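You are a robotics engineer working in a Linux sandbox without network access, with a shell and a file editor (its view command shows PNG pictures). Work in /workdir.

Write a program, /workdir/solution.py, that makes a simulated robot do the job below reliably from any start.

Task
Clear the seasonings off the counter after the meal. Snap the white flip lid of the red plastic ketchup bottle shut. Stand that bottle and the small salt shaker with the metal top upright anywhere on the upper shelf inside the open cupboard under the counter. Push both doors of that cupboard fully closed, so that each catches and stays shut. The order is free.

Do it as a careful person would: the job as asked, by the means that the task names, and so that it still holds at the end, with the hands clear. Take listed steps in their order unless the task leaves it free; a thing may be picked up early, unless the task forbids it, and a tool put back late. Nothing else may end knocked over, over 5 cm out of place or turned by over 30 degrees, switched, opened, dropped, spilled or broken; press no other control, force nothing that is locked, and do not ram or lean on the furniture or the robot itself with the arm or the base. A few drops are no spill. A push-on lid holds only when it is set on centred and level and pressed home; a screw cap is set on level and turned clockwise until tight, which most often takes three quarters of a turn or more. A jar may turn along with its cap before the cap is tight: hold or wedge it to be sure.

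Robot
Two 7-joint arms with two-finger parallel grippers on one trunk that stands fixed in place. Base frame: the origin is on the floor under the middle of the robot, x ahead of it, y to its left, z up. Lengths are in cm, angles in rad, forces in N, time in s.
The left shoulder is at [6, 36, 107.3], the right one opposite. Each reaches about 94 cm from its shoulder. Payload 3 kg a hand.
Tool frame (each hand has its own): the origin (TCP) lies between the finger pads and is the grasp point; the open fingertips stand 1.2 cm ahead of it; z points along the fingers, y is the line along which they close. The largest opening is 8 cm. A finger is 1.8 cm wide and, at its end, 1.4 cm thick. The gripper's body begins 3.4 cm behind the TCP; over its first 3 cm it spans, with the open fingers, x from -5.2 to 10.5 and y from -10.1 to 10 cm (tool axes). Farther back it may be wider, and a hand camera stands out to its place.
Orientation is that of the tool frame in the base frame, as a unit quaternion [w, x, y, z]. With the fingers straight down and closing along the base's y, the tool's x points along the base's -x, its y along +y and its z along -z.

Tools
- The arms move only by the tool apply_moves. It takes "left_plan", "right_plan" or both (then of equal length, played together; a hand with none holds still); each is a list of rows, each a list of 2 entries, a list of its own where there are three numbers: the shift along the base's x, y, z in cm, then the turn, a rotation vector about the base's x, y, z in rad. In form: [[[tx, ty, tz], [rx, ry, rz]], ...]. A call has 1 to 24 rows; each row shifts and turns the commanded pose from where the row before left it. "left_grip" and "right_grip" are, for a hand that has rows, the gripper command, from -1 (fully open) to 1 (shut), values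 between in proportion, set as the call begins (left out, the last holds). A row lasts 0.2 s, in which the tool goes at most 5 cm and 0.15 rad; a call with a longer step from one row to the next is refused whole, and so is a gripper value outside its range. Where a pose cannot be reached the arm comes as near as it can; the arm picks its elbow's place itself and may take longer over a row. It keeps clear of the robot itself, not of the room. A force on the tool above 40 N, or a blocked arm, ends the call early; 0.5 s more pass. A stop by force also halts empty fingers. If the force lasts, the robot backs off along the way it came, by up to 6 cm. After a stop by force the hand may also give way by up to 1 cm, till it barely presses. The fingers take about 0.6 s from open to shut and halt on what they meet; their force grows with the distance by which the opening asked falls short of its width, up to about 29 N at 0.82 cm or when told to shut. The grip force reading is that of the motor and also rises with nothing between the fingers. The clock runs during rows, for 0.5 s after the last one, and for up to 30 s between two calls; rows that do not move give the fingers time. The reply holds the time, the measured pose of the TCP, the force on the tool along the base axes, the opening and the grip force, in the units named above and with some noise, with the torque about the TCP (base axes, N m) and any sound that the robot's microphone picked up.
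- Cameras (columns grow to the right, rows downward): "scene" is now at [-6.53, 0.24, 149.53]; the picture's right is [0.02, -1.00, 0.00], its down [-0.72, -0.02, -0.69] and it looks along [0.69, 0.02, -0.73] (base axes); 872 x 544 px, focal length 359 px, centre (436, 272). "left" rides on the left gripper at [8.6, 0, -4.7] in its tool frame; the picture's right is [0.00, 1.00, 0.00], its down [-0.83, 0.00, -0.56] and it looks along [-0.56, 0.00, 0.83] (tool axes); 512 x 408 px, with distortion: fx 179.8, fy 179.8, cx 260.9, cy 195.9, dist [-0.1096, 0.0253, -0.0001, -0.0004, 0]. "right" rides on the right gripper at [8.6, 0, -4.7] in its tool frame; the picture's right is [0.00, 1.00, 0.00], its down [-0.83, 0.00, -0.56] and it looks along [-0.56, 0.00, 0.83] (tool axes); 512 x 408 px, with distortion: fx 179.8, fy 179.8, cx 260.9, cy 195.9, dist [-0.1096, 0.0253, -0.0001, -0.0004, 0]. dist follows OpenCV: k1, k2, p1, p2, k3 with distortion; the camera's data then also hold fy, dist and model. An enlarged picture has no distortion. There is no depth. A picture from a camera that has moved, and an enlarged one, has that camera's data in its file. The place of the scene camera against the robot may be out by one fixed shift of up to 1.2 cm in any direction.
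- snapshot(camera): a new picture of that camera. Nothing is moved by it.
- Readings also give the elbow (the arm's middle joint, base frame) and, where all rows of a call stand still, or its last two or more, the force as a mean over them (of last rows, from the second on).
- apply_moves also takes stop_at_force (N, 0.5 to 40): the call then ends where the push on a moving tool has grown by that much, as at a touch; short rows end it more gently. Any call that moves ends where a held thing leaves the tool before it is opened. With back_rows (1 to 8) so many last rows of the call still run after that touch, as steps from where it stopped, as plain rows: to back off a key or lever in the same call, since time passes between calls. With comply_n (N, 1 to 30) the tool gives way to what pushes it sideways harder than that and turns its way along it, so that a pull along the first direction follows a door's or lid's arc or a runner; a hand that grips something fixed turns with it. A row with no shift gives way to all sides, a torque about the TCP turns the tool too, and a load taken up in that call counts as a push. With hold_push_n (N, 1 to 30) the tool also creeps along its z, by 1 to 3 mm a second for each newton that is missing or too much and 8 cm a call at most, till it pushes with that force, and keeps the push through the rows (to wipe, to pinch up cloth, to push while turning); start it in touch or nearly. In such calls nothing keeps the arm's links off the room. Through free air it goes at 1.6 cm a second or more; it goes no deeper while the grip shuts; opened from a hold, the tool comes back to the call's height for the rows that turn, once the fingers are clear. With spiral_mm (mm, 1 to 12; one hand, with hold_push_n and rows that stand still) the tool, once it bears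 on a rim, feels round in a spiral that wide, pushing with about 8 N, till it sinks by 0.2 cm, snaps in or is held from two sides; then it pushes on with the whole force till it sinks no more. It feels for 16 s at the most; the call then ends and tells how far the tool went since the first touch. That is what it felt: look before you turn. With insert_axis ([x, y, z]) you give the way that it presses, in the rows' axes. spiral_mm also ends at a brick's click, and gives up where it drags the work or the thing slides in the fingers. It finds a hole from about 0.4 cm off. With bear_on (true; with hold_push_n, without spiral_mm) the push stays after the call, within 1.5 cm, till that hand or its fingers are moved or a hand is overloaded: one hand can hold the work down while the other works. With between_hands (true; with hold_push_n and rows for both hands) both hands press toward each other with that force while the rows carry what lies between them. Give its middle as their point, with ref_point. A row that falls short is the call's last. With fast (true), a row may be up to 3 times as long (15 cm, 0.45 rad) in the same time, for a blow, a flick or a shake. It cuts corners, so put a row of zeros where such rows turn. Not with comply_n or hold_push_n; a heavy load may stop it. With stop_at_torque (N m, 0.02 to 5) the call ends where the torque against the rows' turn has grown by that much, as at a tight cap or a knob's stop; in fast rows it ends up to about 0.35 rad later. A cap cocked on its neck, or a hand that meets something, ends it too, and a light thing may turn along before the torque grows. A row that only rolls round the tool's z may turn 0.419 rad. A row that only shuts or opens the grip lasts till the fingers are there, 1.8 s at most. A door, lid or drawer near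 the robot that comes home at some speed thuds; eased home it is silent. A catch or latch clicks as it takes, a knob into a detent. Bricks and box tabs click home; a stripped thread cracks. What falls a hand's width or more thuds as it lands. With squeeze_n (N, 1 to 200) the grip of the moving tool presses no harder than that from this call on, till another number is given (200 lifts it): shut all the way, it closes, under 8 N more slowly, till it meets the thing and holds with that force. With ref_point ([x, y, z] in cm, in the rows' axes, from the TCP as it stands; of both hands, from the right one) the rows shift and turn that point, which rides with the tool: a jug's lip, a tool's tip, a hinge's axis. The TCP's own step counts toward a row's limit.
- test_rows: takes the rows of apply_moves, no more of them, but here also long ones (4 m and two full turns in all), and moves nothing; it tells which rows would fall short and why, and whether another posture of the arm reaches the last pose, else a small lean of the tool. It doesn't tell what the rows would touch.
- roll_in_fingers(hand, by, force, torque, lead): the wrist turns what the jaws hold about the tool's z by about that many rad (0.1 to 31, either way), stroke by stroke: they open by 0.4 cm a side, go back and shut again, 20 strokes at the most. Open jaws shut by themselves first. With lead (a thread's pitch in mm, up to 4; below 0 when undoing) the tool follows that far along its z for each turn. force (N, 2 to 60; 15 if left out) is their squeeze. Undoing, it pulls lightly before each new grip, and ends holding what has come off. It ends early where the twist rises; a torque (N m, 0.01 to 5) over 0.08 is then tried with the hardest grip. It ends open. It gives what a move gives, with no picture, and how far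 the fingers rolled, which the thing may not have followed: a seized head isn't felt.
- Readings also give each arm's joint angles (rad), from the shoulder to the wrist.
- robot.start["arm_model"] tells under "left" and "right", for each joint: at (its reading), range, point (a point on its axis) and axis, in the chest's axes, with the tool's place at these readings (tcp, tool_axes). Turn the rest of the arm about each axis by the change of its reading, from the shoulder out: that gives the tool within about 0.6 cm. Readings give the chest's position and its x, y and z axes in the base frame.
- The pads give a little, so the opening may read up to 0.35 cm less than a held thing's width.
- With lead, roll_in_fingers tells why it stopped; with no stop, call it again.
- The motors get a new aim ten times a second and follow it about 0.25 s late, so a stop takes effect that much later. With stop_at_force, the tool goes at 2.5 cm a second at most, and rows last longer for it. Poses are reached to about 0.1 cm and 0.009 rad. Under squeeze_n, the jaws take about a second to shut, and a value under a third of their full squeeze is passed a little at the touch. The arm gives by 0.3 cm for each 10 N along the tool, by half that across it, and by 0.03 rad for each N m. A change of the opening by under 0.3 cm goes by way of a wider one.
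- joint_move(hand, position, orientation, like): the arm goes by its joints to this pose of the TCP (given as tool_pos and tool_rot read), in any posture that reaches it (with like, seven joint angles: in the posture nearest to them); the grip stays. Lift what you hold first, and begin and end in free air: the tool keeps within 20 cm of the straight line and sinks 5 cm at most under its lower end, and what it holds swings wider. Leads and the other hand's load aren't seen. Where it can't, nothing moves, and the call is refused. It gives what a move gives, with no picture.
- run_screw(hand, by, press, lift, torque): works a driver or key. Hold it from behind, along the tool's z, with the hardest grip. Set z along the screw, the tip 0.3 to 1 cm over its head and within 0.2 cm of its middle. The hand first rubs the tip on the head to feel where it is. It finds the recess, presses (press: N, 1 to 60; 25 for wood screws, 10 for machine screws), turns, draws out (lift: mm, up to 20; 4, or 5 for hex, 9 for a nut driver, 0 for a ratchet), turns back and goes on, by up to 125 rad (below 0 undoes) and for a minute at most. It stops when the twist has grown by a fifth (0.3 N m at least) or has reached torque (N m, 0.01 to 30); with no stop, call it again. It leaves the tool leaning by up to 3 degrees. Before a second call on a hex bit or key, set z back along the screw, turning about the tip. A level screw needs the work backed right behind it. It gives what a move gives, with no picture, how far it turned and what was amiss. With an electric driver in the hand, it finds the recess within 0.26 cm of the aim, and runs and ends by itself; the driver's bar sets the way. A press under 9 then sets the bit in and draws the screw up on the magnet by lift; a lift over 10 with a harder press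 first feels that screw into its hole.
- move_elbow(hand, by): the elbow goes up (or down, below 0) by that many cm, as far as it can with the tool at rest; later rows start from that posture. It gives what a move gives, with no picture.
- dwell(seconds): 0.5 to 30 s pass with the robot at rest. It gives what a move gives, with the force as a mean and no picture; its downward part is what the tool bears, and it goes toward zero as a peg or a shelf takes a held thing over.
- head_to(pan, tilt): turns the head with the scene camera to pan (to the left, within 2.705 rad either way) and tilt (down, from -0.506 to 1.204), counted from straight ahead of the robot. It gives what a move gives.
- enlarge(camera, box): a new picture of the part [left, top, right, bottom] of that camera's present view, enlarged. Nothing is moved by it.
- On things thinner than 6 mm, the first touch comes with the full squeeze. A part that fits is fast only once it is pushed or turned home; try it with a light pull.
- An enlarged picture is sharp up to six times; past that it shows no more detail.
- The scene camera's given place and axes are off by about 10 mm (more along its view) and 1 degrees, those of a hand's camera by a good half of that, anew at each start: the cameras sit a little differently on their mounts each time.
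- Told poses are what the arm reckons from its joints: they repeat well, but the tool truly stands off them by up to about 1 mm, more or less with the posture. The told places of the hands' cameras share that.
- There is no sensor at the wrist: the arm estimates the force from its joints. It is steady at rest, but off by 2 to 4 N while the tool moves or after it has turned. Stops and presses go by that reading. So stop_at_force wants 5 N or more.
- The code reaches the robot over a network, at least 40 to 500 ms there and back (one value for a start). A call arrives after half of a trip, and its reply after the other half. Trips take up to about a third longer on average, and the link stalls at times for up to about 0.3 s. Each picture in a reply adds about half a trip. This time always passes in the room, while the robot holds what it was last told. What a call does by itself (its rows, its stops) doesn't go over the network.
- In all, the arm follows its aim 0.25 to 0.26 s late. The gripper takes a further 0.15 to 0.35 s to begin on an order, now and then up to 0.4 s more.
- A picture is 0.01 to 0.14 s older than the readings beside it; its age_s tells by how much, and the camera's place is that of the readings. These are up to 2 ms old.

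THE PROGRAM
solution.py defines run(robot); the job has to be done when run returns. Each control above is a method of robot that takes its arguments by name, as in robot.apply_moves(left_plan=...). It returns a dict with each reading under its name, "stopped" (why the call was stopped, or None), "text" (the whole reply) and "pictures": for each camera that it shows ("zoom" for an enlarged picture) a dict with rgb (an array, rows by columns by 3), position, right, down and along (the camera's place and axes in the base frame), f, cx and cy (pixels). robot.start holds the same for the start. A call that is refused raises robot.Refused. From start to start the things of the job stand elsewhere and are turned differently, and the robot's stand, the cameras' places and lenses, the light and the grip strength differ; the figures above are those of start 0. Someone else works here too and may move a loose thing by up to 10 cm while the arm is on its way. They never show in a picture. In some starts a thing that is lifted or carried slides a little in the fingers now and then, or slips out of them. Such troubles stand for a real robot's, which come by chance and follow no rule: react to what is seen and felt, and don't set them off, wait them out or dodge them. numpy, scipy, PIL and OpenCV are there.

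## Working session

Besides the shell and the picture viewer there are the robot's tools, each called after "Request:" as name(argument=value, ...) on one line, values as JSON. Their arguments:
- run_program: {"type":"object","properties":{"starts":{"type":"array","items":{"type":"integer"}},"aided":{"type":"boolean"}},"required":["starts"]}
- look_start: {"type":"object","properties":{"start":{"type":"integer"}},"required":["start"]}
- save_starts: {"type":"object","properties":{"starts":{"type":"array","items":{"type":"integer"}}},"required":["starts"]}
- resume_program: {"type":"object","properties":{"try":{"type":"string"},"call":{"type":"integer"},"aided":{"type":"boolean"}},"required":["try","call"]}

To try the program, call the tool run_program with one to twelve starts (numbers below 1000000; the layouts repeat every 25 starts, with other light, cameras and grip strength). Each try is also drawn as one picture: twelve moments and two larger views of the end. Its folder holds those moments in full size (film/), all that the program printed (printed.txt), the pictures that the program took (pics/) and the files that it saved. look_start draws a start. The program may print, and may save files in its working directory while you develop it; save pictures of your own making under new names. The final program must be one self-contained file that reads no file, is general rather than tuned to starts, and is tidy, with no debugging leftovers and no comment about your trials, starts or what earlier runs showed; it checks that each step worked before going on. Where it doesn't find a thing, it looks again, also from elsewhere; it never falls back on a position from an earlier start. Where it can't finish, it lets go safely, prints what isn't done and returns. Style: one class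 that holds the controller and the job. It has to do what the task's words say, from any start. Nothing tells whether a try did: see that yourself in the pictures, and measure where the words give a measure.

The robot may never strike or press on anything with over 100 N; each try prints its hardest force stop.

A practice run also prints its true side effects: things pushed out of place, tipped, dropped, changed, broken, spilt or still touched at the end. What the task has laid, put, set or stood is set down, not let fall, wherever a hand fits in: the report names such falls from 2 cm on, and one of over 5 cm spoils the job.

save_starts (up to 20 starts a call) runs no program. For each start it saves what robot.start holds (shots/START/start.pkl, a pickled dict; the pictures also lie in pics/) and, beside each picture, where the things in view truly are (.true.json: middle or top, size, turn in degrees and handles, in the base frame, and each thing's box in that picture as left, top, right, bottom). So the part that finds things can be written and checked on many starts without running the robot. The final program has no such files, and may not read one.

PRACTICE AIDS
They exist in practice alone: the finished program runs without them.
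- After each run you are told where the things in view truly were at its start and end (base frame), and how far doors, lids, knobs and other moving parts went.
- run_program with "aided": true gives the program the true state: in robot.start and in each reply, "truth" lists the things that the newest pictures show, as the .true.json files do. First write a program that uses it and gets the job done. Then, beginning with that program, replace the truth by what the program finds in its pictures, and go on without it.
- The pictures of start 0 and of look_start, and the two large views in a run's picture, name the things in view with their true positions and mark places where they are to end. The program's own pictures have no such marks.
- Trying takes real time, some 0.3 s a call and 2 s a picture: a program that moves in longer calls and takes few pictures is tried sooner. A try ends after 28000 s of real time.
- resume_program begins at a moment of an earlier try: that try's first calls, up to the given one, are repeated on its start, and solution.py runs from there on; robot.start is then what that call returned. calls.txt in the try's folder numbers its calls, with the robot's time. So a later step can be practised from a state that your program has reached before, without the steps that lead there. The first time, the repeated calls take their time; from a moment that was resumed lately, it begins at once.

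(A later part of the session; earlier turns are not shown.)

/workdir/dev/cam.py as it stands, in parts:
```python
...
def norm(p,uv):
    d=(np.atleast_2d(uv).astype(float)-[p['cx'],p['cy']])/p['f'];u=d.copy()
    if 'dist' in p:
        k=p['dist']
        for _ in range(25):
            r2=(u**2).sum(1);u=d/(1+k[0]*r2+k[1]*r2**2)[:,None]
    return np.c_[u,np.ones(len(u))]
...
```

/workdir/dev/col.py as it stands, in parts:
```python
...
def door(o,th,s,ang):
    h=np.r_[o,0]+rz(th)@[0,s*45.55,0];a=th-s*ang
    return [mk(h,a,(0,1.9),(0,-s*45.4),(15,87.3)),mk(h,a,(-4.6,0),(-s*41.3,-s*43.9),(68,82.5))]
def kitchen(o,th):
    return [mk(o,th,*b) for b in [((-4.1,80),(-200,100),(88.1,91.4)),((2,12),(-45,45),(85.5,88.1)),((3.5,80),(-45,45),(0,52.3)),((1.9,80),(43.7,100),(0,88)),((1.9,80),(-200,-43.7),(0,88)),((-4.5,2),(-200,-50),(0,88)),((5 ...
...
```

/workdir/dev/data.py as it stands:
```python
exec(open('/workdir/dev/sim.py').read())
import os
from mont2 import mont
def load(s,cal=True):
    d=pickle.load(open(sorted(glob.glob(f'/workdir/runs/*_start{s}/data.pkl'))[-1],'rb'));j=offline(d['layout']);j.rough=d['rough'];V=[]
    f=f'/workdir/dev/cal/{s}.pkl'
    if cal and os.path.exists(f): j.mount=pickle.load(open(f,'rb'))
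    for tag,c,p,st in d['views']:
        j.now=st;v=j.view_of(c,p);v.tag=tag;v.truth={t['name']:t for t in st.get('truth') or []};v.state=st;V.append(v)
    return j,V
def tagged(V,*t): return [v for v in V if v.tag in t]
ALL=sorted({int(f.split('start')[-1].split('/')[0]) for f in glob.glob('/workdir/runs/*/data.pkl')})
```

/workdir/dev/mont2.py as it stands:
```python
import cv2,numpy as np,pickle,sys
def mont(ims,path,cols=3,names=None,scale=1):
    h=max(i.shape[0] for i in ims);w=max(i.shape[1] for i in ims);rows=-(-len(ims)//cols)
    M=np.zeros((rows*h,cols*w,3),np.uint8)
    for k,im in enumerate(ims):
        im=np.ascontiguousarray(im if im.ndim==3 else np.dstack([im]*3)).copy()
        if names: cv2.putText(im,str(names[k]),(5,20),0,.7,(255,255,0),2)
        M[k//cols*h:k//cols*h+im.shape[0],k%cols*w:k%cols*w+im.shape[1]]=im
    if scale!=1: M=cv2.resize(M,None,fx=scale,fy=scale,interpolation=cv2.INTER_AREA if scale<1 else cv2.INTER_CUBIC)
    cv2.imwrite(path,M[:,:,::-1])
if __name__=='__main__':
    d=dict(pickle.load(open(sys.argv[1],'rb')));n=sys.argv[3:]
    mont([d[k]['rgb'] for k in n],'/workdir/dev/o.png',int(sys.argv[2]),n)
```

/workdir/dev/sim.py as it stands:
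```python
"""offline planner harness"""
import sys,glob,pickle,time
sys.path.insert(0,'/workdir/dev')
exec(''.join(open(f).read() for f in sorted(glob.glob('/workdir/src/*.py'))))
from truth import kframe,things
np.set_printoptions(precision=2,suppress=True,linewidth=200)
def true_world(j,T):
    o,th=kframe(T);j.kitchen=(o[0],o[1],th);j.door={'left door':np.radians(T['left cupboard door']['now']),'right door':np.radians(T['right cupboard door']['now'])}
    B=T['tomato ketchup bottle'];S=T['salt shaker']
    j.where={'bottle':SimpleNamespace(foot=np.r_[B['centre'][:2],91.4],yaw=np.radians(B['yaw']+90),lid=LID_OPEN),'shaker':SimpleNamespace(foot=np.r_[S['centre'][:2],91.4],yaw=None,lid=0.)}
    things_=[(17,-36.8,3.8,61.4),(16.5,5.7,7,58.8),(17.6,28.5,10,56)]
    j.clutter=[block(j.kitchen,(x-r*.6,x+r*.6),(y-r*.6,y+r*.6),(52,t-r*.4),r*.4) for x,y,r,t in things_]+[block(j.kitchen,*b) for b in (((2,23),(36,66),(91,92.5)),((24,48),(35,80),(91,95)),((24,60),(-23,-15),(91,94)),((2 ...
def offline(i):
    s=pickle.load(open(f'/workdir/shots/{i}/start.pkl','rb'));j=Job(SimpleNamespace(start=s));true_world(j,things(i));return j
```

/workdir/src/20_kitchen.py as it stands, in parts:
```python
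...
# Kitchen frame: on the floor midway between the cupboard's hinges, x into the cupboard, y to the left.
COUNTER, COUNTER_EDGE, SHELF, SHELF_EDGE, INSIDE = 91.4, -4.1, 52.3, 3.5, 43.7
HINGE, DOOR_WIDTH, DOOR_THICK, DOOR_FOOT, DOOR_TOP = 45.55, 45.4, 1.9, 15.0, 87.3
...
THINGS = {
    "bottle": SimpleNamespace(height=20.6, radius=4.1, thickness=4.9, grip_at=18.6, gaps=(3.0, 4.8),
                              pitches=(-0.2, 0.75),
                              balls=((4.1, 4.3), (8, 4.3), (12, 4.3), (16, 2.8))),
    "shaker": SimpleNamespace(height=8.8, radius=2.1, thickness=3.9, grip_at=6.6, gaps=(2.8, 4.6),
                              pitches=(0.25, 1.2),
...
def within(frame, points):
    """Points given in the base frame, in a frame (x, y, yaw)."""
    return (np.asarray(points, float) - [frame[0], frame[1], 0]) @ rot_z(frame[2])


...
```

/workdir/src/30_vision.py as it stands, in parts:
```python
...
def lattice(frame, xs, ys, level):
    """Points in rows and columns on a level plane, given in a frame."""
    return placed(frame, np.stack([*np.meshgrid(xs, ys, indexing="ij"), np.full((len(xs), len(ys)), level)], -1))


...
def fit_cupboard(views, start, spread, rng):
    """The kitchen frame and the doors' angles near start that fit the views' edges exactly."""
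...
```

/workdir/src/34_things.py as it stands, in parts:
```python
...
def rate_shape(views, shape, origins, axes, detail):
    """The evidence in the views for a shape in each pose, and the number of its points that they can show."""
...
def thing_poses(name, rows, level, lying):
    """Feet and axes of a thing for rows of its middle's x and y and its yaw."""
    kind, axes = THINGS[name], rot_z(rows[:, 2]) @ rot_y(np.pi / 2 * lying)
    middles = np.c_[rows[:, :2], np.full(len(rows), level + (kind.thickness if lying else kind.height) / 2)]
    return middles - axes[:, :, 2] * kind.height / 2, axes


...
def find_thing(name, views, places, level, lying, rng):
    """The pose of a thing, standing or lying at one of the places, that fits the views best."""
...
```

View /workdir/dev/o.png

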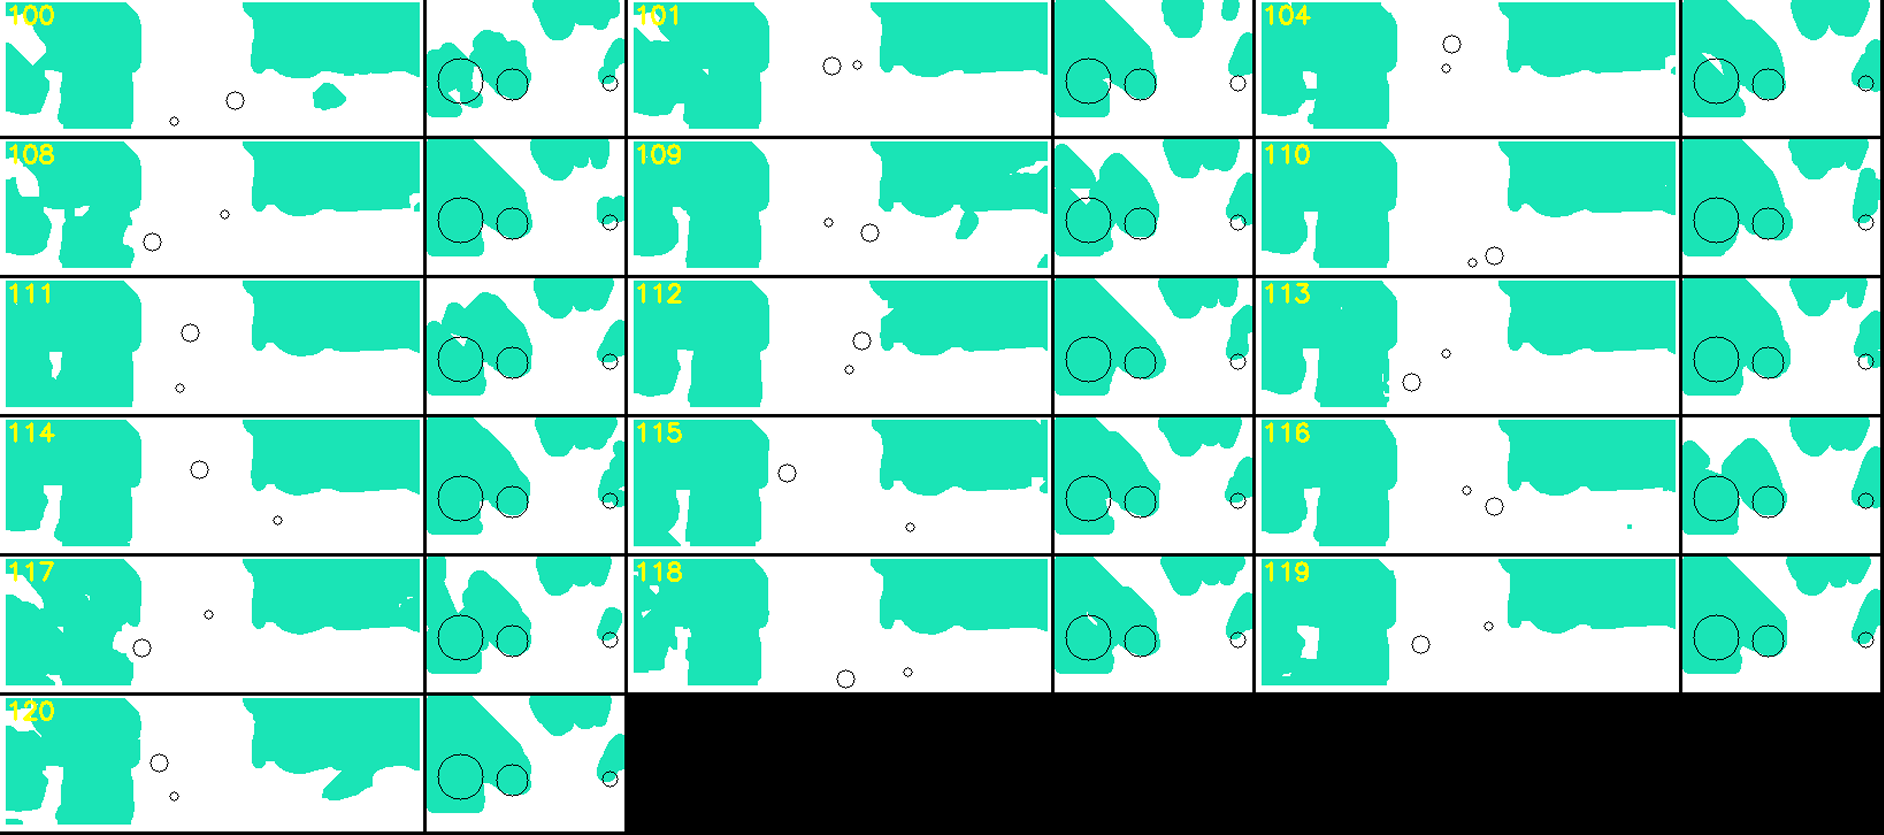

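```bash
cd /workdir && export OMP_NUM_THREADS=1 OPENBLAS_NUM_THREADS=1 && cat dev/v1.py && cat > dev/v2.py <<'E'
exec(open('/workdir/dev/data.py').read())
np.set_printoptions(precision=1)
def err(j,x):
    return np.r_[within(j.kitchen,[x[0],x[1],0])[:2],np.degrees([x[2]-j.kitchen[2],x[3]-j.door['left door'],x[4]-j.door['right door']])]
for s in ALL:
    j,V=load(s);W=tagged(V,'counter');t=time.time()
    x,r=fit_cupboard(W,j.rough,[1.5,1.5,.02,.05,.05],j.rng)
    y,r2=fit_cupboard(tagged(V,'counter','shelf'),x,[.5,.5,.01,.02,.02],j.rng)
    print(s,err(j,j.rough),err(j,x),round(r),err(j,y),round(r2),'%.0fs'%(time.time()-t),flush=True)
E
(python dev/v2.py > /tmp/v2.txt &) ; timeout 500 python dev/v1.py | tail -32; sleep 20; cat /tmp/v2.txt
```

```text
exec(open('/workdir/dev/sim.py').read())
for i in map(int,sys.argv[1:]):
    j=offline(i);t=time.time();V=[j.view_of(c,p) for c,p in j.now['pictures'].items()]
    F=find_cupboard(V,j.rng);x,r=F[0]
    err=lambda x:np.r_[within(j.kitchen,[x[0],x[1],0])[:2],np.degrees([x[2]-j.kitchen[2],x[3]-j.door['left door'],x[4]-j.door['right door']])].round(1)
    oth=[b for a,b in F if np.abs(err(a)[:2]).max()>6]
    t1=time.time()-t;y,r2=fit_cupboard([v for v in V if v.camera!='scene'],x,[1,1,.015,.03,.03],j.rng)
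    print(i,err(x),'%.0f next %.0f'%(r,max(oth,default=0)),err(y),'%.0f'%r2,'%.1f %.1f s'%(t1,time.time()-t-t1),flush=True)
100 [-2.2 -0.8  1.  -0.4 -0.3] [ 0.3  0.2 -0.1  0.4 -0. ] 330 [ 0.3  0.1 -0.1  0.3 -0.1] 383 4s
101 [ 1.  -0.6  0.3  1.1 -2.8] [ 0.4  0.1  0.1  0.3 -0.1] 333 [0.4 0.2 0.2 0.2 0.2] 382 4s
104 [ 0.3 -0.3 -0.5 -0.6 -0.9] [0.2 0.3 0.2 0.2 0.7] 305 [0.3 0.3 0.1 0.3 0.3] 364 4s
108 [-0.3 -1.3  0.1  0.4 -1. ] [ 0.4 -0.1  0.   0.3 -0. ] 304 [0.4 0.3 0.  0.4 1.3] 399 4s
```

```bash
cd /workdir && export OMP_NUM_THREADS=1 OPENBLAS_NUM_THREADS=1 && timeout 560 python dev/v1.py $(seq 0 24) | cut -c1-130; cat /tmp/v2.txt | tail -15
```

```text
0 [-0.6  1.4  0.4 -0.3  0.3] 150 next 66 [-0.4  0.   0.  -0.7 -0.2] 127 1.8 0.5 s
1 [ 0.5  0.9 -0.2 -1.5  0.9] 135 next 56 [-0.   0.6  0.1 -0.3  2.4] 137 1.7 0.5 s
2 [ 0.9  0.2  0.1  1.4 -1. ] 146 next 52 [-0.  -0.4  0.5 -1.  -0.9] 124 1.7 0.5 s
3 [-1.   0.5  0.9  1.3  1. ] 142 next 56 [-1.4 -0.   0.7 -2.6 -0.3] 115 1.7 0.5 s
4 [-0.2 -0.6  0.2  1.5  0.7] 159 next 51 [-0.2  0.   0.2 -0.1  0.8] 140 1.7 0.5 s
5 [-1.  -1.4  0.5  1.7 -3.5] 119 next 62 [-1.1 -0.4  0.2 -0.5 -1.5] 96 1.7 0.5 s
6 [-0.4 -0.1  0.8 -0.1 -1.6] 146 next 61 [-0.3 -0.9  0.5 -0.8 -1. ] 118 1.6 0.5 s
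7 [-0.2  1.   0.6  1.6 -0.2] 111 next 73 [-0.1  1.7  0.6 -0.5  1.3] 96 1.6 0.5 s
8 [-1.9  0.3  1.1 -0.5 -1.9] 147 next 77 [-2.  -0.6  0.9 -1.7 -1.1] 130 1.5 0.4 s
9 [-1.3  0.2  0.9 -1.9  0.1] 128 next 63 [-1.5  0.9  1.1 -3.6  1.2] 121 1.5 0.4 s
10 [ 0.1  0.4  1.1  0.9 -2. ] 147 next 66 [-0.1 -0.3  1.  -0.5 -1.6] 134 1.5 0.4 s
11 [ 0.7  0.3  0.2  0.7 -0.3] 142 next 49 [ 0.4  0.2  0.3 -0.1 -0.3] 136 1.5 0.4 s
12 [-1.  -0.7  1.2  0.2 -2.7] 134 next 53 [-1.3 -0.6  1.2 -1.1 -0.8] 132 1.6 0.4 s
13 [ 0.6  1.3  0.5 -1.  -0.7] 141 next 54 [-0.4  0.4  1.1 -0.8 -1.1] 136 1.5 0.4 s
14 [-0.2  0.1 -0.6 -0.9  1.3] 138 next 52 [-0.4  0.3 -0.4  0.3  0.3] 142 1.5 0.4 s
15 [-0.5  0.9  0.1  1.8  0.1] 140 next 62 [-0.3  0.2  0.1  0.7  0.6] 122 1.6 0.4 s
16 [-1.8  0.3  0.7 -0.2 -2.1] 132 next 51 [-1.8  0.8  0.4 -1.4 -1. ] 109 1.6 0.4 s
17 [0.1 0.8 0.  1.9 2.3] 149 next 86 [-0.4  0.8  0.5 -0.6  2.2] 145 1.5 0.4 s
18 [-0.9 -0.6  0.8  0.6 -1.7] 114 next 53 [-0.4 -0.   0.1 -0.5 -1.2] 120 1.5 0.4 s
19 [ 0.  -1.4 -0.5  2.7 -2.6] 139 next 46 [-0.2 -1.1 -0.7  1.  -0.4] 135 1.6 0.5 s
20 [-0.7 -0.4  0.5 -1.1 -0.5] 117 next 58 [-1.5 -1.  -0.7 -3.3  2. ] 93 1.6 0.5 s
21 [-0.2  0.7  0.2 -2.8  0.4] 120 next 54 [-0.5 -0.4 -0.1 -1.2  0.5] 125 1.6 0.4 s
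22 [ 0.2 -0.7  0.   0.4  0.8] 150 next 66 [ 0.  -0.9 -0.2 -1.3  1.3] 119 1.6 0.4 s
23 [0.1 1.4 0.1 0.7 0.1] 144 next 60 [-0.1  0.5  0.1 -0.4  0.7] 127 1.6 0.5 s
24 [-0.4 -0.1  0.7 -1.6 -1.4] 154 next 69 [-0.6 -0.8  0.6 -3.  -0.4] 129 1.6 0.5 s
101 [ 1.  -0.6  0.3  1.1 -2.8] [ 0.4  0.1  0.1  0.3 -0.1] 333 [0.4 0.2 0.2 0.2 0.2] 382 4s
104 [ 0.3 -0.3 -0.5 -0.6 -0.9] [0.2 0.3 0.2 0.2 0.7] 305 [0.3 0.3 0.1 0.3 0.3] 364 4s
108 [-0.3 -1.3  0.1  0.4 -1. ] [ 0.4 -0.1  0.   0.3 -0. ] 304 [0.4 0.3 0.  0.4 1.3] 399 4s
109 [-0.6  1.3  0.6 -2.4 -0.6] [0.3 0.1 0.  0.4 0.5] 286 [0.3 0.1 0.  0.4 0.6] 346 4s
110 [-0.4  0.4 -0.2 -0.2 -0.4] [ 0.2  0.3 -0.2  0.3  1. ] 266 [ 0.2  0.1 -0.1  0.2  0.8] 353 4s
111 [-0.2 -0.5 -0.7  1.6  2.8] [0.2 0.  0.2 0.3 0.2] 322 [0.2 0.2 0.2 0.2 0.6] 367 4s
112 [-0.1 -0.3  1.7  0.5 -2.8] [0.2 0.  0.3 0.3 0.1] 311 [0.1 0.  0.3 0.2 0. ] 351 4s
113 [ 0.1 -0.2  0.1  2.3 -0.3] [ 0.4  0.3 -0.1  0.2 -0.1] 308 [ 0.4  0.2 -0.1  0.1 -0.3] 345 4s
114 [-0.3  0.5 -0.8 -0.9  0.3] [ 0.2  0.6 -0.6  0.2  0.3] 308 [ 0.2  0.6 -0.6  0.1  0.6] 365 4s
115 [-0.8 -0.4 -0.2  1.   1.1] [ 0.3  0.5 -0.2  0.3  0.2] 311 [ 0.3  0.3 -0.2  0.4 -0.3] 352 3s
116 [-1.7  0.6  0.4 -2.3 -0. ] [ 0.3  0.2  0.   0.4 -0.1] 328 [ 0.4  0.2  0.   0.4 -0.4] 415 3s
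117 [ 0.5 -0.8  0.1  2.4 -1.1] [ 0.5  0.4  0.1  0.4 -0.1] 332 [ 0.5  0.3  0.1  0.4 -0.2] 377 3s
118 [ 0.2  0.4 -0.3 -1.7  0.6] [ 0.3  0.3 -0.1  0.3  0.6] 317 [ 0.3  0.3 -0.1  0.3  0.6] 387 3s
119 [ 0.3  0.4 -0.   0.4  0.5] [ 0.4  0.   0.4  0.3 -0.3] 326 [ 0.3  0.1  0.3  0.3 -0.1] 390 3s
120 [-0.7  0.2  0.2 -2.6 -1.6] [ 0.3  0.1 -0.1  0.4 -0. ] 318 [ 0.3  0.2 -0.2  0.4  0.6] 408 3s
```

```bash
cd /workdir && export OMP_NUM_THREADS=1 OPENBLAS_NUM_THREADS=1 && sed -i 's/COUNTER, COUNTER_EDGE, SHELF, SHELF_EDGE, INSIDE = 91.4, -4.1,/COUNTER, COUNTER_EDGE, SHELF, SHELF_EDGE, INSIDE = 91.4, -3.8,/' src/20_kitchen.py && cat > dev/s6.py <<'E'
exec(open('/workdir/dev/data.py').read())
for s in map(int,sys.argv[1:]) if sys.argv[1:] else ALL:
    j,V=load(s);W=tagged(V,'counter');out=[s]
    for name in THINGS:
        P=lattice(j.rough[:3],np.arange(-4,50,.7),np.arange(-60,60,.7),COUNTER).reshape(-1,3)
        f=find_thing(name,W,P,COUNTER,False,j.rng);T=j.where[name]
        wrong=max([v for v,*r in FOUND if np.linalg.norm(r[:2]-T.foot[:2])>1.5],default=0)
        t=time.time();g=find_thing(name,W,P,COUNTER,True,j.rng);t=time.time()-t
        row=np.array([[*f.foot[:2],f.yaw]]);Z=[]
        for v in tagged(V,name):
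            e,c=sum(np.array(rate_shape([v],sh,*thing_poses(name,row,COUNTER,False),.1)) for sh in SHAPES[name]);Z.append(e[0]/max(c[0],30))
        out+=['%s %.2f e%.0f f%.2f w%.0f ly%.0f %.0fs z'%(name[0],np.linalg.norm(f.foot-T.foot),f.evidence,f.fit,wrong,g.evidence,t),' '.join('%.0f'%(100*z) for z in Z),'|']
    print(*out,flush=True)
E
(python dev/s6.py 100 101 104 108 109 110 111 112 > /tmp/a.txt &); python dev/s6.py 113 114 115 116 117 118 119 120 > /tmp/b.txt; sleep 5; cat /tmp/a.txt /tmp/b.txt
```

```text
100 b 0.13 e141 f0.28 w0 ly32 4s z 47 34 47 25 45 26 | s 0.09 e60 f0.14 w18 ly22 3s z 27 20 16 11 15 9 |
101 b 0.04 e138 f0.28 w0 ly32 4s z 36 50 31 38 13 46 | s 0.18 e49 f0.11 w24 ly17 3s z 22 28 14 -8 -2 18 |
104 b 0.03 e127 f0.25 w0 ly37 4s z 44 43 31 38 14 46 | s 0.07 e40 f0.09 w29 ly24 3s z 17 25 10 19 13 24 |
108 b 0.15 e171 f0.36 w44 ly34 4s z 54 29 28 50 44 49 | s 0.17 e67 f0.15 w25 ly25 3s z 25 19 11 17 16 19 |
109 b 0.18 e156 f0.33 w0 ly44 4s z 44 47 46 45 23 27 | s 0.21 e56 f0.12 w29 ly25 3s z 26 25 20 11 18 12 |
110 b 0.09 e150 f0.30 w0 ly40 4s z 26 47 41 45 24 27 | s 0.03 e62 f0.14 w23 ly20 3s z 22 14 26 16 13 9 |
111 b 0.02 e123 f0.25 w0 ly33 4s z 38 45 26 37 16 44 | s 0.06 e59 f0.13 w18 ly22 3s z 6 12 19 17 16 23 |
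112 b 0.12 e135 f0.27 w0 ly33 4s z 44 33 33 42 23 40 | s 0.06 e62 f0.14 w28 ly23 3s z 23 14 11 19 28 16 |
113 b 0.21 e136 f0.30 w31 ly15 4s z 48 46 42 24 23 30 | s 0.15 e73 f0.16 w15 ly15 3s z 24 22 24 15 21 18 |
114 b 0.31 e109 f0.22 w0 ly39 4s z 32 44 30 34 7 37 | s 0.35 e29 f0.09 w16 ly22 3s z 5 -0 14 19 19 15 |
115 b 0.36 e126 f0.26 w0 ly32 4s z 23 39 11 41 48 24 | s 0.24 e48 f0.13 w30 ly24 3s z 19 0 20 13 16 29 |
116 b 0.09 e114 f0.23 w0 ly38 4s z 38 40 42 42 10 34 | s 0.06 e36 f0.08 w21 ly17 3s z 27 23 28 22 14 -6 |
117 b 0.22 e130 f0.33 w34 ly31 4s z 44 54 36 13 4 47 | s 0.18 e66 f0.15 w11 ly12 3s z 24 19 22 22 11 25 |
118 b 0.09 e156 f0.31 w26 ly38 4s z 34 35 47 40 20 34 | s 0.12 e52 f0.14 w19 ly26 3s z 12 0 20 18 9 16 |
119 b 0.16 e133 f0.28 w0 ly27 4s z 43 46 19 39 18 19 | s 0.28 e72 f0.16 w18 ly11 3s z 21 22 16 17 8 23 |
120 b 0.12 e168 f0.34 w0 ly35 4s z 54 38 21 42 42 45 | s 0.09 e55 f0.12 w32 ly16 3s z 23 20 7 21 24 15 |
```

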